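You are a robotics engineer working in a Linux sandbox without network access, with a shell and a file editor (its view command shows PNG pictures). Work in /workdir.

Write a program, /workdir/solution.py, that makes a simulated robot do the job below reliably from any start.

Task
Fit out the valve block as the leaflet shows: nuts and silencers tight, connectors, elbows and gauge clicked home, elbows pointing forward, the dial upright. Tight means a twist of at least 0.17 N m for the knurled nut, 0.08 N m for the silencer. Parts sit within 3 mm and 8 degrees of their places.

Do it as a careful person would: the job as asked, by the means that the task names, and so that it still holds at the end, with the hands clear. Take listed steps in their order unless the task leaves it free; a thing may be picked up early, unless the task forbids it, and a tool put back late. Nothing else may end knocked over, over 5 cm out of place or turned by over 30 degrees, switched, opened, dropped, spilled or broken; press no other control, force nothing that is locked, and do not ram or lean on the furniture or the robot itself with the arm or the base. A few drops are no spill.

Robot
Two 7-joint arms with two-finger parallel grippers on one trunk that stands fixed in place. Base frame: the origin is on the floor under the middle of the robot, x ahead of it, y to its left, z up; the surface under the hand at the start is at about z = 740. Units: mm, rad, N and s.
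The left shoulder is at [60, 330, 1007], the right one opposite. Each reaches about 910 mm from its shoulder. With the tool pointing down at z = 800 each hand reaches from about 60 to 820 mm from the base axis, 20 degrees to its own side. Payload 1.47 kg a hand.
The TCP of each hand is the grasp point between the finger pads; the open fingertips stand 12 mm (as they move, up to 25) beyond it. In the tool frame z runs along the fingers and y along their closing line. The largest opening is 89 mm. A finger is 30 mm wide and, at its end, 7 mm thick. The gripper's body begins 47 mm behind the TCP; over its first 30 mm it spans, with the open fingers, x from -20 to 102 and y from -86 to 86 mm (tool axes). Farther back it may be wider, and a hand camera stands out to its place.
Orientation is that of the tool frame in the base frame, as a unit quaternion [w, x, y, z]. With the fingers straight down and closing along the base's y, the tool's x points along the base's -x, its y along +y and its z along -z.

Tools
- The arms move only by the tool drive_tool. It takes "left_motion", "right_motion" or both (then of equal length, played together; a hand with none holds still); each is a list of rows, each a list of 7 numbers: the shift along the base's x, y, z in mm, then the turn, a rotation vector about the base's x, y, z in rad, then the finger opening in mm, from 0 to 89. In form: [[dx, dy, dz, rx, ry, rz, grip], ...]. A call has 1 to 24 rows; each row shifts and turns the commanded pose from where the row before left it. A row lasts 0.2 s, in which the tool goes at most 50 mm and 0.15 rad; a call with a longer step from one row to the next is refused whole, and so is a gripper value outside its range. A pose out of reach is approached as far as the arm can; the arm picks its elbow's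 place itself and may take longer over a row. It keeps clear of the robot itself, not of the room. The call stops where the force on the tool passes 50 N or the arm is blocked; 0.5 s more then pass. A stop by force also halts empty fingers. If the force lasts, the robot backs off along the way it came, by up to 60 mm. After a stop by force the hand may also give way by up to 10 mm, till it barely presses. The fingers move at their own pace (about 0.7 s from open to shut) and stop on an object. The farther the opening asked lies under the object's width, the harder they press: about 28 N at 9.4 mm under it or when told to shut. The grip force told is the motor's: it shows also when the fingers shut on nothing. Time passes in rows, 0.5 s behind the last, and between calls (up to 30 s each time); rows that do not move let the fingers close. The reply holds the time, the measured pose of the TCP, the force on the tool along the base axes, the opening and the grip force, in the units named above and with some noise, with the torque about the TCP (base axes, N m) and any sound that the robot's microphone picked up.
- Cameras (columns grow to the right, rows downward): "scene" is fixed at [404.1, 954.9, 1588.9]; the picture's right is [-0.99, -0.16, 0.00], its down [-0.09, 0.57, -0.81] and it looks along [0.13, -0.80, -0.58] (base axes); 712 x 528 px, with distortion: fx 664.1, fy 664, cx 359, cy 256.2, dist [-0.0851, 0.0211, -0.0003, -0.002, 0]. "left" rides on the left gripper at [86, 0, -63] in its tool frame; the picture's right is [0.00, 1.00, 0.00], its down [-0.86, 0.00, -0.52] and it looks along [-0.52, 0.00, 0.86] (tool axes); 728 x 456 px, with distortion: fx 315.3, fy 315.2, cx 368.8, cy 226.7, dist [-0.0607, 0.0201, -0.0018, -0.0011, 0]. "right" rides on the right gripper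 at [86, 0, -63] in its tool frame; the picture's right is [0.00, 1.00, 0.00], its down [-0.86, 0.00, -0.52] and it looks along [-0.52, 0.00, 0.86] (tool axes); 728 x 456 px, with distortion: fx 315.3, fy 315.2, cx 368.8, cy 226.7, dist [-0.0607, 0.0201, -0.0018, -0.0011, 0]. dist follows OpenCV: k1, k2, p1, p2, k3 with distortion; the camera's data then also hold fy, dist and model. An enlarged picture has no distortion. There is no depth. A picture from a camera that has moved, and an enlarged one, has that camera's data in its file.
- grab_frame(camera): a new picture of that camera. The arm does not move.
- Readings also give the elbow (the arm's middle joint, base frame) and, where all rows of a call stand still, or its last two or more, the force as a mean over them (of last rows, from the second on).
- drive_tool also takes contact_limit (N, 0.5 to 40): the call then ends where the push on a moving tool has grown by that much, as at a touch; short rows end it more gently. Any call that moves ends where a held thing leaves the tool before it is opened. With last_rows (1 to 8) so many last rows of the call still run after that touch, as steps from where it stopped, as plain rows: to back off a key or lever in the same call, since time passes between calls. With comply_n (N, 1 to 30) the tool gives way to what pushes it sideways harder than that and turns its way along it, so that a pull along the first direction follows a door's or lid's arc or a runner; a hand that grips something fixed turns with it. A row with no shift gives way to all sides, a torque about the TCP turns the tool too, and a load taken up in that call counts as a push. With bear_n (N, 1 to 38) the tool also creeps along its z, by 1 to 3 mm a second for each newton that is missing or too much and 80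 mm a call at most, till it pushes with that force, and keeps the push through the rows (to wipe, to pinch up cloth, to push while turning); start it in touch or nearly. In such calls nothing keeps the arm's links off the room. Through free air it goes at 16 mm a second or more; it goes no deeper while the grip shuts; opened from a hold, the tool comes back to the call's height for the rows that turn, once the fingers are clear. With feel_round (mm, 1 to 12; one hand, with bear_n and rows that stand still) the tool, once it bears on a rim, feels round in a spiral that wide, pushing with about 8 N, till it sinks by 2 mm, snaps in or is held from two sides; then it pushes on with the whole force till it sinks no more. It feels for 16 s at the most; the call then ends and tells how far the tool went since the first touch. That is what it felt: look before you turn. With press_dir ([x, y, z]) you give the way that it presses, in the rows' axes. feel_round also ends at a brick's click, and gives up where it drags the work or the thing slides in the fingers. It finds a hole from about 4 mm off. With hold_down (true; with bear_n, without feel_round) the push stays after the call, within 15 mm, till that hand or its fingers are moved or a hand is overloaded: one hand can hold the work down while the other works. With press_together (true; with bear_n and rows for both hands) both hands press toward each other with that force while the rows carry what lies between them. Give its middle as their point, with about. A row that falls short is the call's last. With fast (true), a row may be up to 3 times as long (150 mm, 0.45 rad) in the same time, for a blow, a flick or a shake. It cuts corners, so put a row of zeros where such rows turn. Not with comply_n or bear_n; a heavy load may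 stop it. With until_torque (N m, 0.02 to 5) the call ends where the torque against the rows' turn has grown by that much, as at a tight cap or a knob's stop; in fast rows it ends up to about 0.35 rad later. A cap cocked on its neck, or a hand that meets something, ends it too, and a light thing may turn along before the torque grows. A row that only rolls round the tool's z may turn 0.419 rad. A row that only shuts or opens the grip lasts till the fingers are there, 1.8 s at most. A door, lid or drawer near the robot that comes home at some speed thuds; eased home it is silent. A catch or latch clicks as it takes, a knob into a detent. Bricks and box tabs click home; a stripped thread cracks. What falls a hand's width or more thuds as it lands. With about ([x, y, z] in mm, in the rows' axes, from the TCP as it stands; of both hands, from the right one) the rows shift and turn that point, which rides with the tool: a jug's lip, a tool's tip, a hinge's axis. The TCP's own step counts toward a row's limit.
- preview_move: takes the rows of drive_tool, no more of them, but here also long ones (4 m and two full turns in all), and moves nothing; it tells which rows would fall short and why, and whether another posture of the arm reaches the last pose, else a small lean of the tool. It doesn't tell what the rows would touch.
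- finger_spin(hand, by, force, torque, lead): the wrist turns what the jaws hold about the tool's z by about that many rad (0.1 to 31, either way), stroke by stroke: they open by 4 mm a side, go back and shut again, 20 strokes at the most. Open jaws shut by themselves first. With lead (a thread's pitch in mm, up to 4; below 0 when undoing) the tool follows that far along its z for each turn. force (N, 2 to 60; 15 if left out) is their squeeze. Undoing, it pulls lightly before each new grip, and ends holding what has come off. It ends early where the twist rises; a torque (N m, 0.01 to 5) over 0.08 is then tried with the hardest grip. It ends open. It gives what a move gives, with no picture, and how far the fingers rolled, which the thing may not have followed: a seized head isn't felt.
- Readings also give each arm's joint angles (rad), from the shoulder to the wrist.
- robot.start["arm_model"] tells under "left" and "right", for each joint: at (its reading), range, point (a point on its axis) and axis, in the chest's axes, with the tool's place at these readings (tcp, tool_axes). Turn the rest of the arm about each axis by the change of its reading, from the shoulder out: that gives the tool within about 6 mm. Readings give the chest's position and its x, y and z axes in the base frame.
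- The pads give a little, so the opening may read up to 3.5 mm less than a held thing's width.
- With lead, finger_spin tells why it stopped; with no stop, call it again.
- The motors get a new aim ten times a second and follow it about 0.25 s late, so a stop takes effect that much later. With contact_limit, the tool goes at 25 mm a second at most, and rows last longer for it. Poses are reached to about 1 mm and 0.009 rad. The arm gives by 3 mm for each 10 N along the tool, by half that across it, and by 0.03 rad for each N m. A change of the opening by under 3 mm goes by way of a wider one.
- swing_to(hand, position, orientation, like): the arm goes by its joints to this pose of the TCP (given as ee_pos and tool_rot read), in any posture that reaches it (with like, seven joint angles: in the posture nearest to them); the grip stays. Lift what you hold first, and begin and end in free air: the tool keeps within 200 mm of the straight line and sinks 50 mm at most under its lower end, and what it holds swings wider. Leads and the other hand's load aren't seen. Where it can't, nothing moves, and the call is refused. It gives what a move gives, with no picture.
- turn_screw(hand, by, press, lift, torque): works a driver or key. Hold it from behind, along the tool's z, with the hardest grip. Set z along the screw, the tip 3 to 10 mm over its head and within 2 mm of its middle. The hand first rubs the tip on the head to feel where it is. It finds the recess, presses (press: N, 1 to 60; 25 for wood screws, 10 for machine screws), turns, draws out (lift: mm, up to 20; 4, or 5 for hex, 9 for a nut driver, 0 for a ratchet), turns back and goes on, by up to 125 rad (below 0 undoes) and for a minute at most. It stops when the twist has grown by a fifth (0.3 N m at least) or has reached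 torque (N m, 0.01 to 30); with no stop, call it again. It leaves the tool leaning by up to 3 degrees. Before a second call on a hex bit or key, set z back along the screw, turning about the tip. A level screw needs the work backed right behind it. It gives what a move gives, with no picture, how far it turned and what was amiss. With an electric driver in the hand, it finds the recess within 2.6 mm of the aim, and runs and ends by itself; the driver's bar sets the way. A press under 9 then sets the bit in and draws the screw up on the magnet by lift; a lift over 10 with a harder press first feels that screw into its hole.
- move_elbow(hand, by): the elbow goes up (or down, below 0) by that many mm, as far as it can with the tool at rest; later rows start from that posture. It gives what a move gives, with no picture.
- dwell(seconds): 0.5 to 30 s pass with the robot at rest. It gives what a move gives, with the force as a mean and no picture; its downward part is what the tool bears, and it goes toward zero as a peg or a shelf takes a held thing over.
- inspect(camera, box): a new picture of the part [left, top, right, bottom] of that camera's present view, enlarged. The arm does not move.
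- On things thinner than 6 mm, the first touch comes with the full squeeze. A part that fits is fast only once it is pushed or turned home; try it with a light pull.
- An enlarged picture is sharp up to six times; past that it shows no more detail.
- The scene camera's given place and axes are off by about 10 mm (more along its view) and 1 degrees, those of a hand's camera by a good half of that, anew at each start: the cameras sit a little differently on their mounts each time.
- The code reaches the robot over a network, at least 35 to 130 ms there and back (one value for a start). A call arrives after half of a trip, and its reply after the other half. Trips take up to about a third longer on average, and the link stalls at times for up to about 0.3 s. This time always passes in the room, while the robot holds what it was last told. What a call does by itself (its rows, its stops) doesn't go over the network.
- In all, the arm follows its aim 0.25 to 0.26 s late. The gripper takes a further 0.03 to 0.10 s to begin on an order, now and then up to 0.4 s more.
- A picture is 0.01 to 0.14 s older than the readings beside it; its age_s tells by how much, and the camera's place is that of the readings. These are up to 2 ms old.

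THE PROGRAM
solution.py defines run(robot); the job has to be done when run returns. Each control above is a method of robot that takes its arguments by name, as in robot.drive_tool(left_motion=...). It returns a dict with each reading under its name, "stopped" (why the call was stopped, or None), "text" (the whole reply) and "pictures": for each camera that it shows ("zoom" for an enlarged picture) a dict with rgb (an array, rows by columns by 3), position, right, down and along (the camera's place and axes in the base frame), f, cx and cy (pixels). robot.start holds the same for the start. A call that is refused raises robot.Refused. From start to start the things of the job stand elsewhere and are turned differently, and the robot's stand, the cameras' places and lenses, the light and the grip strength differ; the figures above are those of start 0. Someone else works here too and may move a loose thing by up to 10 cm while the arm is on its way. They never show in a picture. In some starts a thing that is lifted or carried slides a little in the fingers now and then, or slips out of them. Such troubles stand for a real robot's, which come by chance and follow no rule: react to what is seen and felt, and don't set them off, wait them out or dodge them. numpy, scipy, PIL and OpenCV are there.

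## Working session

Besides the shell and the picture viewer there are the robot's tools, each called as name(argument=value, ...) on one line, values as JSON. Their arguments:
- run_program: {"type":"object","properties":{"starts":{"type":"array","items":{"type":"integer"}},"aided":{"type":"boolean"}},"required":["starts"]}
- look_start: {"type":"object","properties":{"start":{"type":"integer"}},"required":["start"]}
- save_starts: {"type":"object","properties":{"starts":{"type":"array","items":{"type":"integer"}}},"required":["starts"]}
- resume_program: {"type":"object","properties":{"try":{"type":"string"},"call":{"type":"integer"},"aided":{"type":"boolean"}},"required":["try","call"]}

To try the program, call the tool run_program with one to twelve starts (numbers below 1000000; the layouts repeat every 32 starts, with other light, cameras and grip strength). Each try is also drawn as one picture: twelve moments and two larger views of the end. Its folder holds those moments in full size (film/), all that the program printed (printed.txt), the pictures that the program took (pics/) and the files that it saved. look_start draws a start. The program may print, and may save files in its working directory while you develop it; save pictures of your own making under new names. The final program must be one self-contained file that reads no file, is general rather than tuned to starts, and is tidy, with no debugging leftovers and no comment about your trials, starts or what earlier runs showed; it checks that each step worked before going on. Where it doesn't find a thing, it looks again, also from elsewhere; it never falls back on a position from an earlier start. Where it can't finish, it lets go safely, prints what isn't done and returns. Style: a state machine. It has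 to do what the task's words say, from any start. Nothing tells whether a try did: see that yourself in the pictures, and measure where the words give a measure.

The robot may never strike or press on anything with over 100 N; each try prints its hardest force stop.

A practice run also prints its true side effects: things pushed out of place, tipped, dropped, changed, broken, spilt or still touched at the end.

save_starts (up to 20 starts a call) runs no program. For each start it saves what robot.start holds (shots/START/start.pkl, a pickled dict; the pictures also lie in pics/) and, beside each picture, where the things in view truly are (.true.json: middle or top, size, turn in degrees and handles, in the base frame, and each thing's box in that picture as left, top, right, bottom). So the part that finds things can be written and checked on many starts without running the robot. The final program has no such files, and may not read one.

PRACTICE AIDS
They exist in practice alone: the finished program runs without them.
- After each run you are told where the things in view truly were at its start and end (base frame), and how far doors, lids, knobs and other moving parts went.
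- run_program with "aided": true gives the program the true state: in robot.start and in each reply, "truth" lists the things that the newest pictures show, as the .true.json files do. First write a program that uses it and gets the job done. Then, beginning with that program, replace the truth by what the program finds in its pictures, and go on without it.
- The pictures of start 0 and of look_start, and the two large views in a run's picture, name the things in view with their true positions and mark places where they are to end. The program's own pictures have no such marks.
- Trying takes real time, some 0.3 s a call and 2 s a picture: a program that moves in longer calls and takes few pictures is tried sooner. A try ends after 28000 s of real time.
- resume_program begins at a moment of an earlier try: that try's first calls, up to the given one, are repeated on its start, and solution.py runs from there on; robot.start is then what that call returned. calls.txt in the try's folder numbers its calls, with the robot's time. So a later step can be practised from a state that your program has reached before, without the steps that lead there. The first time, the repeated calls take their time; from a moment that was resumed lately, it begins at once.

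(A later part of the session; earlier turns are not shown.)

```bash
cd /workdir; ls; ls runs; wc -l src/*.py; cat build.sh; cat src/xdev.py
```

```text
__pycache__
build.sh
data
log.txt
mont.py
pics
runs
shots
solution.py
src
start0
tmp
002_start1
003_start1
004_start0
005_start0
005_start3
005_start4
006_start0
007_start0
007_start1
008_start1
009_start1
010_start1
011_start1
012_start2
013_start0
013_start1
013_start10
013_start11
013_start2
013_start3
013_start4
013_start5
013_start6
013_start7
013_start8
013_start9
014_start0
015_start0
015_start4
015_start6
015_start8
016_start10
016_start2
016_start4
016_start5
016_start6
016_start7
017_start5
018_start10
018_start2
018_start4
018_start5
018_start6
018_start7
019_start0
019_start1
019_start11
019_start12
019_start13
019_start3
019_start8
019_start9
020_start0
021_start1
021_start11
021_start12
021_start3
021_start8
021_start9
022_start12
    98 src/a_head.py
    84 src/b_shape.py
    70 src/c_models.py
    33 src/c_parts.py
   120 src/c_zkinds.py
    63 src/d_hand.py
    70 src/e_view.py
   149 src/f_colour.py
   136 src/g_edges.py
    38 src/h_calib.py
    62 src/h_layout.py
    75 src/i_chain.py
    65 src/j_room.py
   122 src/k_arm.py
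   210 src/l_find.py
   106 src/l_world.py
   231 src/m_pilot.py
   275 src/n_plan.py
   120 src/o_scout.py
   347 src/p_job.py
    62 src/xdev.py
  2536 total
#!/bin/sh
cd /workdir
cat src/[a-w]_*.py > solution.py
if [ "$1" != final ]; then
  echo "STATES='$(grep -oP '^    def \K\w+(?=\(self\):)' src/p_job.py | grep -vxE 'run|arm|load|height|check_hold|let_go' | tr '\n' ' ')'.split()" >> solution.py
  cat src/xdev.py >> solution.py
  [ -n "$1" ] && echo "$1" >> solution.py
fi
python -c "import solution" && wc -l solution.py


# ---- dev tail
import pickle,time,traceback,os
np.set_printoptions(suppress=True,precision=2,linewidth=200)
_log=open('log.txt','w'); _print=print; _J=[]; _S=['']; _N=[0,0]; _EV=[]; _T0=time.time(); _LIMIT=5400; _MAXC=2200
def log(*a): _log.write(' '.join(('%.2f'%x if isinstance(x,(float,np.floating)) else str(x)) for x in a)+'\n'); _log.flush()
_SB=[0]; _MAXSB=22
def print(*a): _SB[0]+=1; log('!!',*a)
class Spy:
    def __init__(s,r): s.r=r; s.start=r.start; s.Refused=r.Refused
    def __getattr__(s,name):
        def f(**kw):
            _N[0]+=1
            if _N[0]>_MAXC or _SB[0]>_MAXSB or time.time()-_T0>_LIMIT: raise RuntimeError('dev limit')
            try: r=getattr(s.r,name)(**kw)
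            except s.r.Refused as e: log('   REFUSED',name,e,np.round(kw.get('like',0),2)); raise
            _N[1]=r.get('t',_N[1])
            if name=='inspect': return r
            h=kw.get('hand') or ('left' if 'left_motion' in kw else 'right'); j=_J[0]; a=j.pilot.arms[h=='left']
            w,x,y,z=r[h+'_tool_rot']; T=a.origin@frame(Rotation.from_quat([x,y,z,w]).as_matrix(),r[h+'_ee_pos'])
            L=[l for l in r['text'].split('\n') if l and not l.startswith(('left_','right_','chest','t:','right joints','left joints','stopped'))]
            opts={k:v for k,v in kw.items() if k in('contact_limit','bear_n','feel_round','by','until_torque','torque')}
            rel='' if j.held is None or j.goal is None else 'rel %s'%((T@j.held)[:3,3]-j.goal[:3,3])
            log('   ',_N[0],name[:5],h[0],opts or '','t%.0f'%r['t'],T[:3,3].round(1),rel,'F',np.array(r[h+'_contact_force']),'Tz',r[h+'_ft_torque'][2],'w',r[h+'_width'],'q',np.round(r[h+'_joint angles'],1),'room %.0f'%j.pilot.arm_room(a,np.array([r[h+'_joint angles']]))[0],'STOP '+re.sub(r'stopped in | \(.* hand\)|the force on the tool changed.*','',r['stopped']) if r['stopped'] else '','| '+' / '.join(L) if L else '')
            return r
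        return f
def _wrap(name):
    f=getattr(Job,name)
    def g(s):
        log('#',name,s.seat,'call',_N[0],'cpu %.0f'%time.process_time())
        _S[0]=name; r=f(s)
        if name=='read':
            log('parts',[(p.kind.name,p.heart.round().tolist(),round(float(p.merit),2)) for p in s.world.parts]); log('colours',[q.kind.name for q in s.seats[14:18]])
        if name=='examine' and r==s.approach:
            m=s.move; l=[np.degrees(math.acos(np.clip(-(P@m.tool)[2,2],-1,1))) for P in (s.part.pose,m.goal)]
            log('  part',s.part.heart,'tilt %.0f'%np.degrees(math.acos(min(1,s.part.pose[2,2]))),s.part.level,s.part.agreement,s.part.support,'move',m.arm.hand,m.purpose,m.width,m.gaps,'lean',np.round(l),'tool',m.tool[:3,3],'goal',m.goal[:3,3])
        if name in('read','choose','finish','recover'):
            pickle.dump(dict(ev=_EV,start={k:v for k,v in s.pilot.arms[0].robot.start.items() if k!='pictures'},base=s.pilot.arms[0].base,drifts=[(inverse(a.base)@a.origin)[:3,3] for a in s.pilot.arms],mounts=[a.mount for a in s.pilot.arms],tints=[a.tint for a in s.pilot.arms],leaflet=s.world.leaflet,trays=s.world.trays),open('ev.pkl','wb'))
        return r
    setattr(Job,name,g)
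for _n in STATES: _wrap(_n)
_pic=Arm.picture
def _picture(s,t,span):
    v=_pic(s,t,span); v.call=_N[0]; j=_J[0]
    _EV.append(dict(what='view',call=v.call,hand=s.hand,told=v.told,reading=v.reading,f=v.focal,c=v.middle,opening=v.opening,parts=[(p.kind.name,p.pose,p.level,bool(p.seat)) for p in j.world.parts],seat=str(j.seat)))
    log('    pic',v.call,s.hand[0],'eye',v.eye.round(),'at',np.round(t)); return v
Arm.picture=_picture
_fit=fit_edges
def fit_edges(shape,guess,views,reaches,spread,count=300,blockers=(),in_hand=False):
    f=_fit(shape,guess,views,reaches,spread,count,blockers,in_hand); j=_J[0]
    if j.seats and count!=120 and hasattr(views[0],'call') and (f.support>0.6 or _S[0] not in('examine','search','recover')):
        name=next((k.name for k in KINDS.values() if k.shape is shape),'fixture'); R=views[0].tool[:3,:3] if in_hand else np.eye(3)
        at=apply(inverse(guess),j.goal[:3,3]) if shape is FIXTURE and j.goal is not None else shape.centre
        _EV.append(dict(what='fit',calls=[v.call for v in views],name=name,guess=guess,pose=f.pose,support=f.support,in_hand=in_hand,width=j.move and j.move.width))
        log('    fit',name,'hand' if in_hand else len(views),f.support,f.in_sight,(apply(f.pose,at)-apply(guess,at))@R,np.degrees(turn_of(f.pose@inverse(guess))@R))
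    return f
def run(robot):
    j=Job.__new__(Job); _J.append(j); j.__init__(Spy(robot))
    try: j.run()
    except Exception: log(traceback.format_exc()); _print(traceback.format_exc()[-600:])
    _print('t %.0f cpu %.0f calls %d'%(_N[1],time.process_time(),_N[0]),'effort',{str(k)[4:].replace(' at y = ',''):v for k,v in j.effort.items() if v>2},'left',[str(q)[4:] for q in j.seats if not q.part])
```

```bash
cd /workdir; cat src/p_job.py
```

```text
# ------------------------------------------------------------------------------------ the job

PATIENCE = 24           # moves and setbacks at one seat, after which it is left


class Job:
    """The state machine. Each state is a method that gives the next state, or raises Setback."""

    def __init__(self, robot):
        self.world = World()
        self.pilot = Pilot(robot, self.world)
        self.scout = Scout(self.world, self.pilot)
        self.planner = Planner(self.world, self.pilot)
        self.seats, self.seat = [], None
        self.part, self.move = None, None
        self.held = None            # the part's pose in the tool frame, while it is in the hand
        self.goal = None            # where it is to go, as last seen
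        self.misses = 0             # tries at that goal
        self.trail = []             # where the part in work has been, the latest first
        self.trouble = []           # where parts could not be taken
        self.effort = collections.Counter()

    def run(self):
        state = self.survey
        while state:
            try:
                state = state()
            except Setback as setback:
                print(f"{self.seat or 'the bench'}: {setback}")
                self.effort[self.seat] += 1
                state = self.recover if self.effort[self.seat] < PATIENCE + 8 else None
        for missing in [seat for seat in self.seats if not seat.part] if self.seats else ["the whole job"]:
            print(f"Not done: {missing}.")

    @property
    def arm(self):
        return self.move.arm

    @property
    def load(self):
        return None if self.held is None else apply(self.held, self.part.kind.points)

    @property
    def height(self):
        """Of the part in the hand, over its goal."""
        return (self.arm.pose @ self.held)[2, 3] - self.goal[2, 3]

    def tool_at(self, height):
        """The tool's pose that has the part in the hand so high over its goal."""
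        return raised(self.goal, height) @ inverse(self.held)

    def failures(self, place):
        return sum(norm(place - spot) < 15 for spot in self.trouble)

    def check_hold(self):
        if not -4.5 < self.arm.opening - self.move.width < 3:
            raise Setback("the part slipped in the fingers")

    def let_go(self):
        self.part.pose, self.part.level = self.arm.pose @ self.held, False
        self.world.parts.append(self.part)
        self.held = None
        self.arm.set_grip(max(self.move.width, self.arm.opening) + 2 * self.move.gaps[1])

    def seen_seated(self, part, seat, views):
        """Whether a part is seen to sit at its seat. In doubt, it is looked at from other sides."""
        others = self.world.items(without=[part])
        for attempt in range(3):
            views = self.scout.close_views(part.heart, 2) if attempt else views
            if views:
                fit = fit_part(part.kind, part.pose, views, (3, 2, 1.3, 0.8, 0.5), SEATED_SPREAD, 300, others)
                apart, turned = difference(part.kind, fit.pose, frame(seat.pose[:3, :3], part.pose[:3, 3]))
                if fit.support > 0.55 and apart < 2.5 and turned < 0.11:
                    part.pose = seat.place @ turn(heading((inverse(seat.place) @ fit.pose)[:3, 0]) * Z)
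                    return True
        return False

    # Finding a part and taking it.

    def survey(self):
        self.scout.survey()
        return self.read

    def read(self):
        self.seats = leaflet_steps(self.scout.read_leaflet())
        return self.choose

    def choose(self):
        """Takes up the next seat, with the part in work or else the leftmost that gave no trouble.

        Till the coils are on, the parts that they would hem in are brought into the open.
        """
        self.seat = next((seat for seat in self.seats if not seat.part and self.effort[seat] < PATIENCE
                          and (not seat.carrier or seat.carrier.part)), None)
        if not self.seat:
            return self.review
        self.effort[self.seat] += 1
        parts = self.world.loose(self.seat.kind)
        if not parts:
            return self.search
        self.part = min(parts, key=lambda part: (not self.seat.has_entered(part.pose), self.failures(part.heart),
                                                 all(norm(part.heart - place) > 40 for place in self.trail[:1]),
                                                 -part.heart[1]))
        early = self.seat.kind.shape in (SILENCER, COIL) and self.effort[self.seat] < PATIENCE / 2
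        if early and not self.seat.has_entered(self.part.pose):
            untried = [part for part in self.world.loose() if not self.failures(part.heart)]
            self.part = self.planner.soon_hemmed_in(untried, self.seats) or self.part
        return self.examine

    def search(self):
        self.scout.search(self.seat.kind, self.trail[:2])
        if not self.world.loose(self.seat.kind):
            raise Setback("no such part is in sight")
        return self.choose

    def examine(self):
        """Measures the part from close by, and plans the next move."""
        place = self.part.heart
        self.trail = [place]
        views = self.scout.close_views(place, 2 if self.part.kind.holes or not self.part.level else 1)
        part = self.world.update(views, place, 70, self.part) if views else self.part
        if not part:
            print(f"{self.seat}: the part is not where it was")
            return self.search
        self.move = self.planner.plan(part, self.seat, self.failures(place))
        if not self.move:
            self.trouble.append(place)
            raise Setback("there is no way to take the part")
        self.part = self.move.part
        return self.approach

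    def approach(self):
        """Brings the fingers over the part, and makes sure that it is still there."""
        part, move, arm = self.part, self.move, self.arm
        tool = part.pose @ move.tool
        self.trouble.append(part.heart)
        arm.set_grip(move.width + 2 * move.gaps[0])
        self.pilot.come_over(arm, tool)
        self.pilot.glide(arm, raised(tool, self.world.headroom(tool, arm.grip)))
        self.trouble.pop()
        view = arm.picture(part.heart, 80)
        spread = (1.5, 1.5, 0.4, 0.002, 0.002, 0.06) if part.level else (1, 1, 0.6, 0.03, 0.03, 0.06)
        fit = fit_part(part.kind, part.pose, [view], (2, 1.3, 0.8, 0.5), spread, 200, self.world.items(without=[part]))
        if fit.in_sight > 0.12:
            apart, turned = difference(part.kind, fit.pose, part.pose)
            if fit.support < 0.55 or apart > 3.5 or turned > 0.2:
                raise Setback("the part does not lie as it did")
            part.pose = fit.pose
        self.pilot.glide(arm, raised(part.pose @ move.tool, arm.aim[2, 3] - tool[2, 3]), 0.5)
        return self.drag if move.purpose == "drag" else self.grasp

    def drag(self):
        """Slides the part, under the shut fingertips, out from where it cannot be gripped."""
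        part, move, arm = self.part, self.move, self.arm
        way = (move.goal - part.pose)[:3, 3] * (1, 1, 0)
        arm.drive(raised(part.pose @ move.tool, -5), 2, contact_limit=2)
        arm.drive(shift(*way) @ arm.aim, 3, **arm.bearing(4))
        part.pose = shift(*way) @ part.pose
        self.trail.insert(0, part.heart)
        self.pilot.leave(arm)
        return self.choose

    def grasp(self):
        part, move, arm = self.part, self.move, self.arm
        tool = part.pose @ move.tool
        self.trouble.append(part.heart)
        if arm.drive(tool, 5, contact_limit=5):
            raise Setback("a finger met something on the way down")
        arm.set_grip(0)
        if not -4 < arm.opening - move.width < 1.5:
            arm.set_grip(move.width + 2 * move.gaps[0])
            raise Setback("the fingers did not close on the part as they should")
        self.trouble.pop()
        self.world.parts.remove(part)
        self.held = shift(*apply(inverse(arm.pose), tool[:3, 3]) * (1, 0, 1)) @ inverse(move.tool)
        self.goal, self.misses = move.goal, 0
        if move.purpose == "fit" and self.seat.has_entered(part.pose):
            return self.reseat
        return self.carry

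    # Bringing it to its goal.

    def carry(self):
        hover = self.tool_at(self.move.entry + 15)
        self.pilot.lift(self.arm, self.load)
        self.check_hold()
        self.pilot.carry(self.arm, hover, self.load)
        self.check_hold()
        self.pilot.glide(self.arm, hover)
        self.check_hold()
        return self.set_down if self.move.purpose == "ground" else self.aim

    def set_down(self):
        self.arm.drive(self.tool_at(-12), 2, contact_limit=3)
        return self.release

    def aim(self):
        """Measures, in one picture, how the part sits in the fingers and where its goal is."""
        arm, move, kind = self.arm, self.move, self.part.kind
        view = arm.picture((apply(arm.pose @ self.held, kind.shape.centre) + self.goal[:3, 3]) / 2, 120)
        fit = fit_in_hand(kind, self.held, view, move.width)
        if fit.support < 0.5:
            raise Setback("the part does not sit in the fingers as it should")
        self.held = inverse(view.tool) @ fit.pose
        blockers = [(finger_shape(move.width), view.tool), (kind.shape, fit.pose)] + [part.item for part in self.world.parts]
        on_coil = move.purpose == "fit" and self.seat.carrier and self.seat.joint == "click"
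        shape, pose = self.seat.carrier.part.item if on_coil else (FIXTURE, HERE)
        fit = fit_edges(shape, pose, [view], (1.5, 1, 0.6, 0.4), (1, 1, 0.3, 0.001, 0.001, 0.03 if on_coil else 0.002),
                        300 if on_coil else 1500, [item for item in blockers if item[1] is not pose])
        self.goal = fit.pose @ inverse(pose) @ move.goal
        return self.lower

    def lower(self):
        """Lets the part down till it touches, and feels for the hole if it stays on the rim."""
        arm, move = self.arm, self.move
        self.pilot.glide(arm, self.tool_at(move.entry + 3), 0.4)
        self.check_hold()
        arm.heard = ""
        arm.drive(self.tool_at(-2), 2, contact_limit=4)
        self.check_hold()
        joint = self.seat.joint if move.purpose == "fit" else "slide"
        home, before = move.entry - 0.5 if joint == "screw" else 1.5, math.inf
        while home < self.height < before - 2 and not arm.heard:
            before = self.height
            arm.rest(2, feel_round=4, **arm.bearing(20 if joint == "click" else 9))
            self.check_hold()
        if joint != "screw" and self.height > 2.5:
            raise Setback("the part does not go in")
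        self.seat.fast = False
        return {"slide": self.release, "click": self.click, "screw": self.screw}[joint]

    def reseat(self):
        """Goes on with a part that was found partly home, without drawing it out."""
        self.goal = frame(self.goal[:3, :3], np.r_[self.part.pose[:2, 3], self.goal[2, 3]])
        if self.seat.joint == "screw":
            return self.tighten
        self.arm.heard = ""
        if self.arm.drive(self.tool_at(self.height), 2, until_torque=0.3):
            raise Setback("the part cannot be turned")
        self.arm.drive(self.tool_at(-2), 2, contact_limit=4)
        return self.click if self.seat.joint == "click" else self.release

    def click(self):
        """Pushes till the part is heard to snap in."""
        for force in (12, 20, 30, None):
            if self.arm.heard:
                self.seat.fast = self.arm.heard.endswith("snap")
            if self.seat.fast:
                return self.release
            if force:
                self.arm.rest(5, **self.arm.bearing(force))
        raise Setback("the part does not click home")

    def screw(self):
        """Starts the thread without letting go."""
        arm = self.arm
        axis = (arm.pose @ self.held)[:3, 3]
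        arm.drive([nudge(arm.pose, np.r_[0, 0, 0, -angle * Z], axis) for angle in np.linspace(0, FIRST_TURN, 19)[1:]],
                  10, **arm.bearing(5))
        return self.tighten

    def tighten(self):
        """Spins the part down with the fingers along its axis, till the twist is reached."""
        arm, seat = self.arm, self.seat
        hold, height = seat.kind.holds[0], self.height
        self.let_go()

        def centred(over):
            upright = align(arm.pose[:3, 2], -Z) @ arm.pose
            tip = (hold.middle[2] - hold.depths[0] + fingertip(hold.width) + max(over, 2.5)) * Z
            return self.pilot.within_reach(arm, frame(upright[:3, :3], self.goal[:3, 3] + tip))

        self.pilot.glide(arm, centred(height))
        for portion in range(7):
            arm.roll_to(-FIRST_TURN / 2)
            self.pilot.glide(arm, centred(height - 2 * portion - 1), 0.6)
            if "rose" in arm.spin(12, seat.torque):
                return self.check
        raise Setback("the part does not get tight")

    def release(self):
        self.let_go()
        if self.move.purpose == "fit":
            return self.check
        self.part.level = True
        self.trail.insert(0, self.part.heart)
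        self.pilot.leave(self.arm)
        return self.choose

    def check(self):
        """Sees that the part sits where it belongs."""
        part, seat = self.part, self.seat
        part.pose = frame(seat.place[:3, :3], self.goal[:3, 3])
        self.trail = [part.heart]
        self.pilot.leave(self.arm)
        self.arm.set_grip(WIDEST)
        if not self.seen_seated(part, seat, [self.arm.picture(part.heart, 110)]):
            raise Setback("the part does not sit as it should")
        part.seat, seat.part, self.trail = seat, part, []
        return self.choose

    # Setbacks, and the end.

    def recover(self):
        """Gets the hands into free air, and goes on from what they hold."""
        if not self.seats:
            return self.survey if self.world.leaflet is None else self.read
        if self.held is None:
            for arm in self.pilot.arms:
                self.pilot.leave(arm)
            return self.choose
        self.arm.rest(3)
        if self.arm.opening < 2:
            self.trail.insert(0, (self.arm.pose @ self.held)[:3, 3])
            self.held = None
            self.arm.drive(raised(self.arm.pose, 25), 8, contact_limit=10)
            self.pilot.leave(self.arm)
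            return self.search
        self.misses += 1
        if self.misses > 4:
            self.arm.drive(raised(self.arm.pose, -200), 8, contact_limit=3)
            self.let_go()
            return self.recover
        if self.misses > 2 or not -4.5 < self.arm.opening - self.move.width < 3:
            self.move = self.planner.put_down(self.move) or self.move
            self.move.width, self.goal = round(self.arm.opening) + 1, self.move.goal
        return self.carry

    def review(self):
        """Looks over all that is fitted once more."""
        self.effort[None] += 1
        views = [self.scout.view_by_either(np.array([0.0, y, 15]), 200, (240, 280), facing((0, y, 15), (-0.5, 0, 0.87)))
                 for y in (70, -70)]
        amiss = [seat for seat in self.seats if seat.part and self.effort[None] < 6
                 and not self.seen_seated(seat.part, seat, list(filter(None, views)))]
        for seat in amiss:
            print(f"{seat}: the part no longer sits as it should")
            seat.part.seat, seat.part = None, None
        return self.choose if amiss else self.finish

    def finish(self):
        for arm in self.pilot.arms:
            self.pilot.park(arm)


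def run(robot):
    Job(robot).run()
```

```bash
cd /workdir; cat src/n_plan.py; cat tmp/sb.sh; cat tmp/lg.sh
```

```text
# ---------------------------------------------------------------------------- planning a move

TILTS = np.radians(np.arange(-165, 181, 15))
GAPS = ((6.0, 4.5, 0.0), (4.0, 3.0, 0.25), (2.5, 1.5, 0.7))     # of each pad from the part and from others, and the cost
FIRST_TURN = 2.5        # by which a thread is started, before the part is let go
STEEPEST = math.radians(62)
STAGING_SPOTS = ([(RACK_X, y, RACK_TOP) for y in (22, -22, 67, -67, 112, -117)]
                 + [(-88, y, BENCH_Z) for y in (0, 60, -60, 120, -120)])


class Grips:
    """All ways to grip a kind of part: the tool's poses in the part's frame, and the pads' distances."""

    def __init__(self, kind):
        rows = []
        for rank, hold in enumerate(kind.holds):
            pads = pad_points(hold.width + 1.5)
            for tilt, depth, side in itertools.product(TILTS, hold.depths, (0, 5, -5, 10, -10)):
                in_pad = turn(tilt * Y) @ shift(side, 0, depth - fingertip(hold.width))
                tools = shift(*hold.middle) @ np.array(hold.turns) @ in_pad
                free = distance_to([(kind.shape, HERE)], spread_out(tools[:1 if len(tools) > 12 else None], pads)).min(1) > 0
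                cost = 0.003 * side ** 2 + 0.07 * (hold.depths[0] - depth) + 0.1 * rank * (1 + rank)
                rows += [(tool, hold.width, cost) for tool in tools[np.resize(free, len(tools))]]
        self.tools, self.widths, self.costs = map(np.array, zip(*rows))
        self.axial = (self.tools[:, 2, 2] < -0.999) & (self.widths >= min(14, kind.holds[0].width))


grips_of = functools.lru_cache(None)(Grips)


@dataclass
class Move:
    """A plan to take a part and set it down."""
    part: Part
    arm: Arm
    grip: int               # its place in the kind's Grips
    tool: np.ndarray        # the tool's pose in the part's frame
    width: float            # between the pads
    gaps: tuple             # of each pad from the part, before taking it and after letting it go
    goal: np.ndarray        # the part's pose in the end
    purpose: str            # "fit", "hole", "ground" or "drag"
    entry: float            # how far over its goal the part may first touch


def lean_of(tools):
    return np.arccos(np.clip(-tools[..., 2, 2], -1, 1))


def lean_costs(tools, askew_limit=0.42):
    """What it costs that tools are not upright; infinite where they cannot come straight down round a part."""
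    lean, askew = lean_of(tools), np.abs(tools[..., 2, 1])
    return np.where((lean < STEEPEST) & (askew < askew_limit), lean + lean ** 4 + 4 * askew ** 2 + askew, np.inf)


def posture_costs(joints):
    """What it costs that the wrist is nearly straight or at its last turn, or that the arm is nearly stretched."""
    return 1.0 * (joints[:, 5] < 0.3) + 0.3 * (np.abs(joints[:, 6]) > 2.7) + 0.5 * np.maximum(1.1 - joints[:, 3], 0)


def finger_gaps(tools, widths, relief, own=None):
    """For poses of the tool: the row of GAPS with which the hand has room to open, or -1. own: the part's relief."""
    rows = np.full(len(tools), -1)
    for width in np.unique(widths):
        left = np.flatnonzero(widths == width)
        left = left[relief.clears(spread_out(tools[left], pad_points(width)), 1.5, 1.0)]
        for row, (gap, margin, _) in enumerate(GAPS):
            pads = spread_out(tools[left], pad_points(width + 2 * gap))
            free = relief.clears(pads, margin, 1.0)
            if own:
                free &= own.clears(pads, 1.0, 0.5)
            free[free] = relief.clears(spread_out(tools[left[free]], body_points(width + 2 * gap)), 7.5, 5)
            rows[left[free]], left = row, left[~free]
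    return rows


def spun(pose, yaws):
    """A pose, turned by each of some angles about the upright line through its origin."""
    return [nudge(pose, np.r_[0, 0, 0, yaw * Z], pose[:3, 3]) for yaw in yaws]


class Planner:
    """Chooses the arm, the grip and the place for the next move of a part."""

    def __init__(self, world, pilot):
        self.world, self.pilot = world, pilot

    def reaches(self, arm, tools, hover):
        """At which poses the arm can work, and stand some way above."""
        joints, found = self.pilot.postures(arm, tools)
        if found.any():
            upper, fine = self.pilot.postures(arm, raised(tools[found], hover))
            found[found] = fine & (np.abs(upper - joints[found]).max(1) < 0.6)
        return joints, found

    def picks(self, part, allowed, relief):
        """The ways to take a part with some of its grips, as rows of arm, grip, row of GAPS, cost and joints."""
        grips = grips_of(part.kind)
        costs = grips.costs + lean_costs(part.pose @ grips.tools)
        chosen = np.flatnonzero(allowed & np.isfinite(costs))
        own = Relief([part.item], part.heart, 70, 1.0, -999)
        gaps = finger_gaps(part.pose @ grips.tools[chosen], grips.widths[chosen], relief, own)
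        chosen, gaps = chosen[gaps >= 0], gaps[gaps >= 0]
        costs = costs[chosen] + np.array(GAPS)[gaps, 2]
        leans = np.round(lean_of(part.pose @ grips.tools[chosen]) / math.radians(15))
        rows = []
        for (index, arm), lean in itertools.product(enumerate(self.pilot.arms), np.unique(leans)):
            order, enough = np.argsort(costs), len(rows) + 130
            for batch in np.array_split(order[leans[order] == lean], (leans == lean).sum() // 200 + 1):
                joints, found = self.reaches(arm, part.pose @ grips.tools[chosen[batch]], 42)
                effort = 0.02 * norm(joints - arm.joints) + posture_costs(joints)
                rows += np.column_stack([np.full(len(batch), index), chosen[batch], gaps[batch],
                                         costs[batch] + effort, joints])[found].tolist()
                if len(rows) > enough:
                    break
        return np.reshape(rows, (-1, 11))

    def moves(self, part, picks, goals, goal_costs, entry, purpose, relief, askew_limit=0.1, roll=0.0):
        """Pairings of a pick with a goal that the hand has room and reach for: the cheapest, then ever others.

        roll: how far the wrist is to turn on at the goal.
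        """
        grips, goals = grips_of(part.kind), np.reshape(goals, (-1, 4, 4))
        arms, chosen, gaps = picks[:, :3].astype(int).T
        tools = np.float32(goals) @ np.float32(grips.tools[chosen, None])
        costs = picks[:, 3:4] + goal_costs + lean_costs(tools, askew_limit)
        order = np.argsort(costs, None)[:min(np.isfinite(costs).sum(), 6000)]
        used = np.zeros(len(goals), bool)
        for batch in np.array_split(order, len(order) // 300 + 1):
            pick, goal = np.unravel_index(batch[~used[batch % max(len(goals), 1)]], costs.shape)
            rows = finger_gaps(tools[pick, goal], grips.widths[chosen[pick]], relief)
            totals = np.where(rows < 0, np.inf, costs[pick, goal] + 0.5 * np.array(GAPS)[rows, 2])
            for index, arm in enumerate(self.pilot.arms):
                mine = np.flatnonzero((arms[pick] == index) & (rows >= 0))
                joints, found = self.reaches(arm, np.float64(tools[pick[mine], goal[mine]]), entry + 18)
                found &= joints[:, 6] * arm.chain.roll_sense + roll < arm.chain.limits[6, 1] - 0.1 * roll
                totals[mine] += np.where(found, 0.06 * norm(joints - picks[pick[mine], 4:]) + posture_costs(joints), np.inf)
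            for best in np.argsort(totals)[:np.isfinite(totals).sum()]:
                if not used[goal[best]]:
                    grip, pose = chosen[pick[best]], goals[goal[best]]
                    yield Move(part, self.pilot.arms[arms[pick[best]]], grip, grips.tools[grip], grips.widths[grip],
                               (GAPS[gaps[pick[best]]][0], GAPS[rows[best]][0]), pose, purpose, entry)
                    used |= (norm((goals - pose)[:, :3, 3]) < 35) & (goals[:, :3, 2] @ pose[:3, 2] > 0.7)

    def to_seat(self, part, seat, relief):
        """A move straight to the seat, with the fingers along the part's axis. A slight lean lengthens the reach."""
        kind = part.kind
        picks = self.picks(part, grips_of(kind).axial, relief)
        on_rack = part.pose[2, 2] > 0.99 and part.pose[2, 3] > RACK_TOP - 2
        for lean in (0, 0.025, 0.05) if on_rack else (0,):
            goals = [nudge(goal, np.r_[0, 0, 0, 0, -lean, 0], goal[:3, 3] + seat.entry / 2 * Z)
                     for goal in spun(seat.place, np.arange(0, 6.28, kind.period or math.pi / 12))]
            for move in self.moves(part, picks, goals, 0.0, seat.entry, "fit", relief,
                                   roll=FIRST_TURN * (seat.joint == "screw")):
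                return move
        return None

    @staticmethod
    def free_spots(part, spots, relief):
        """Those of some spots that have room for a part, the roomiest first, with their costs."""
        free = []
        for rank, spot in enumerate(spots):
            rings = [rod(radius, 0, 0)[:24] + spot for radius in part.kind.shape.radius * np.array([0, 0.5, 1, 1.6, 2.2])]
            blocked = relief.at(np.array(rings), 7.5).max(1) > spot[2] + 1.5
            if not blocked[:3].any() and norm((part.heart - spot)[:2]) > 15:
                free.append((0.02 * rank + 0.3 * (spot[2] < RACK_TOP) + 0.2 * blocked.sum(), spot))
        return sorted(free)[:4]

    def into_holes(self, part, picks, relief):
        """Moves that stand a part with its stem in a hole of the rack. It may be let go a little short."""
        holes = [(RACK_X, y, RACK_TOP) for radius in part.kind.holes for y, bore in RACK_HOLES if bore == radius]
        rows = [(goal, cost + 0.06 * short) for cost, spot in self.free_spots(part, holes, relief) for short in (0, 2, 4)
                for goal in spun(raised(shift(*spot), part.kind.proud + short), np.arange(12) * math.pi / 6)]
        return self.moves(part, picks, [row[0] for row in rows], np.array([row[1] for row in rows]),
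                          part.kind.stem - part.kind.proud, "hole", relief)

    def onto_spots(self, part, picks, relief, rests, askew_limit=0.1):
        """Moves to a free spot, where the part is to stand or lie in one of some ways."""
        kind = part.kind
        rests = [shift(*(depth_below(kind, rest[None, :3, :3]) * Z - apply(rest, kind.heart))) @ rest for rest in rests]
        rows = [(pose @ rest, cost) for cost, spot in self.free_spots(part, STAGING_SPOTS, relief)
                for pose in spun(shift(*spot), np.arange(12) * math.pi / 6) for rest in rests]
        return self.moves(part, picks, [row[0] for row in rows], np.array([row[1] for row in rows]), 3.0, "ground",
                          relief, askew_limit)

    def aside(self, part, picks, relief):
        """Moves to a free spot that do not tilt the part."""
        return self.onto_spots(part, picks, relief, [frame(part.pose[:3, :3])], 0.45)

    def towards_seat(self, part, seat, relief, stops):
        """The first move of a way to the seat with so many stops at most: aside, lying down, then upright."""
        move = self.to_seat(part, seat, relief)
        if move or not stops:
            return move
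        picks = self.picks(part, True, relief)
        upright = self.into_holes(part, picks, relief) if part.kind.holes else self.onto_spots(part, picks, relief, [UPRIGHT])
        lying = self.onto_spots(part, picks, relief, part.kind.sides)
        for left, moves in enumerate((upright, lying, self.aside(part, picks, relief))[:stops]):
            for move in itertools.islice(moves, 4):
                settled = raised(move.goal, (RACK_TOP + part.kind.proud - move.goal[2, 3]) * (move.purpose == "hole"))
                if self.towards_seat(Part(part.kind, settled), seat, relief, left):
                    return move
        return None

    def make_room(self, part):
        """A move that takes away a loose neighbour which keeps the fingers from a part."""
        near = [other for other in self.world.loose() if other is not part
                and norm(other.heart - part.heart) < 15 + part.kind.shape.radius + other.kind.shape.radius]
        if near and len(self.picks(part, True, self.world.relief(without=[part, *near]))):
            for other in sorted(near, key=lambda other: norm(other.heart - part.heart)):
                relief = self.world.relief(without=[other])
                for move in self.aside(other, self.picks(other, True, relief), relief):
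                    return move
        return None

    def sliding_ways(self, part, relief):
        """Straight ways on which a part can slide, as rows of shifts; first those that end where it can be taken."""
        points, ways = apply(part.pose, part.kind.points), []
        for angle, length in itertools.product(np.arange(24) * math.pi / 12, (20, 35, 55, 80)):
            track = np.linspace(0, length, length // 3)[:, None, None] * (math.cos(angle), math.sin(angle), 0)
            rubs = (relief.at(points + track) > points[:, 2] + 1.5).mean(1)
            crowd = np.mean([relief.at(points + track[-1], margin) > points[:, 2].min() + 3 for margin in (7.5, 15, 22)])
            end = part.heart + track[-1]
            far = max(min(norm(end - arm.chain.shoulder)[0] for arm in self.pilot.arms) - 720, 0)
            if rubs.max() < rubs[0] + 0.015 and end[0, 0] > -230 and relief.at(end)[0] > points[:, 2].min() - 12:
                room = min(distance_to(self.world.tall(), end)[0], 70)
                ways.append((crowd + 0.002 * length + 0.008 * far - 0.015 * room, track))
        tracks = [track for _, track in sorted(ways, key=lambda way: way[0])[:24]]
        for track in tracks:
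            if len(self.picks(Part(part.kind, shift(*track[-1, 0]) @ part.pose), True, relief)) > 5:
                yield track
        yield from tracks

    def drag(self, part, relief):
        """A move that slides a part under the shut fingertips."""
        points = apply(part.pose, part.kind.points)
        top = points[(points[:, 2] - 0.5 * norm((points - part.heart)[:, :2])).argmax(), 2]
        stances = [(0, 0), (0, 10), (0, -10)] + [(lean, 12 * np.sign(lean)) for lean in (0.12, -0.12, 0.25, -0.25, 0.5, -0.5)]
        tools = np.array([shift(*part.heart) @ spin @ turn(lean * Y) @ shift(ahead, side, -fingertip(0))
                          for lean, ahead in stances for side in (0, 4, -4) for spin in ALL_ROUND])
        tools[:, 2, 3] += top - spread_out(tools, pad_points(0))[..., 2].min(1)
        for track in self.sliding_ways(part, relief):
            free = tools[np.all([relief.clears(spread_out(tools, pad_points(0)) + step, 3.0, 2)
                                 & relief.clears(spread_out(tools, body_points(0)) + step, 7.5, 8) for step in track], 0)]
            for arm in self.pilot.arms if len(free) else ():
                (starts, fine), (ends, also) = (self.reaches(arm, shift(*step[0]) @ free, 42) for step in track[[0, -1]])
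                for tool in free[fine & also & (np.abs(ends - starts).max(1) < 0.6)]:
                    goal = shift(*track[-1, 0]) @ part.pose
                    return Move(part, arm, 0, inverse(part.pose) @ tool, 0, (0, 0), goal, "drag", 0)
        return None

    def put_down(self, move):
        """Another goal for the part that was taken with a move: any free spot."""
        part, relief = move.part, self.world.relief()
        picks = np.array([[self.pilot.arms.index(move.arm), move.grip, 0, 0, *move.arm.joints]])
        rests = part.kind.sides if part.kind.holes else [UPRIGHT]
        return next(itertools.chain(self.onto_spots(part, picks, relief, rests), self.aside(part, picks, relief)), None)

    def soon_hemmed_in(self, parts, seats):
        """One of some parts that the fingers will hardly get at once the seats are filled, or None."""
        fitted = [(seat.kind.shape, seat.pose) for seat in seats]
        return next((part for part in parts if distance_to(fitted, part.heart[None])[0] < 70
                     and len(self.picks(part, True, self.world.relief(without=[part]).plus(fitted))) < 6), None)

    def plan(self, part, seat, failures):
        """The next move that brings a part nearer to a seat, or else into the open. None if there is none.

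        After failures to take the part, it is given more room.
        """
        relief = self.world.relief(without=[part])
        if part.kind is not seat.kind:
            return next(self.aside(part, self.picks(part, True, relief), relief), None) or self.drag(part, relief)
        if seat.has_entered(part.pose):
            return self.to_seat(part, seat, relief)
        more_room = failures % 3 == 2 and (self.make_room(part) or self.drag(part, relief))
        return more_room or self.towards_seat(part, seat, relief, 3) or self.make_room(part) or self.drag(part, relief)
#!/bin/sh
# setbacks of runs, repeated lines folded
for d in "$@"; do echo "== $d"; grep -nE '^!!|REFUSED|Error' runs/$d/log.txt | grep -v '!! check' | sed 's/!! the //; s/ at y = /@/' | awk -F: '{k=$2 $3; if(!(k in n)){o[++c]=k; f[k]=$1}; n[k]++} END{for(i=1;i<=c;i++) print f[o[i]], o[i], (n[o[i]]>1? "x" n[o[i]]:"")}' | cut -c1-150 | head -${N:-14}; done
#!/bin/sh
sed -n "$2" runs/$1/log.txt | sed 's/ the [a-z ]* at y = -\?[0-9]* call/ call/; s/ cpu [0-9]*//; s/contact_limit/cl/; s/  */ /g; s/\[ /[/g; s/ q7 [-0-9.]*//; s/ q \[[^]]*\] room [-0-9]*//; s/ Tz [-0-9.]*//' | cut -c1-${W:-200}
```

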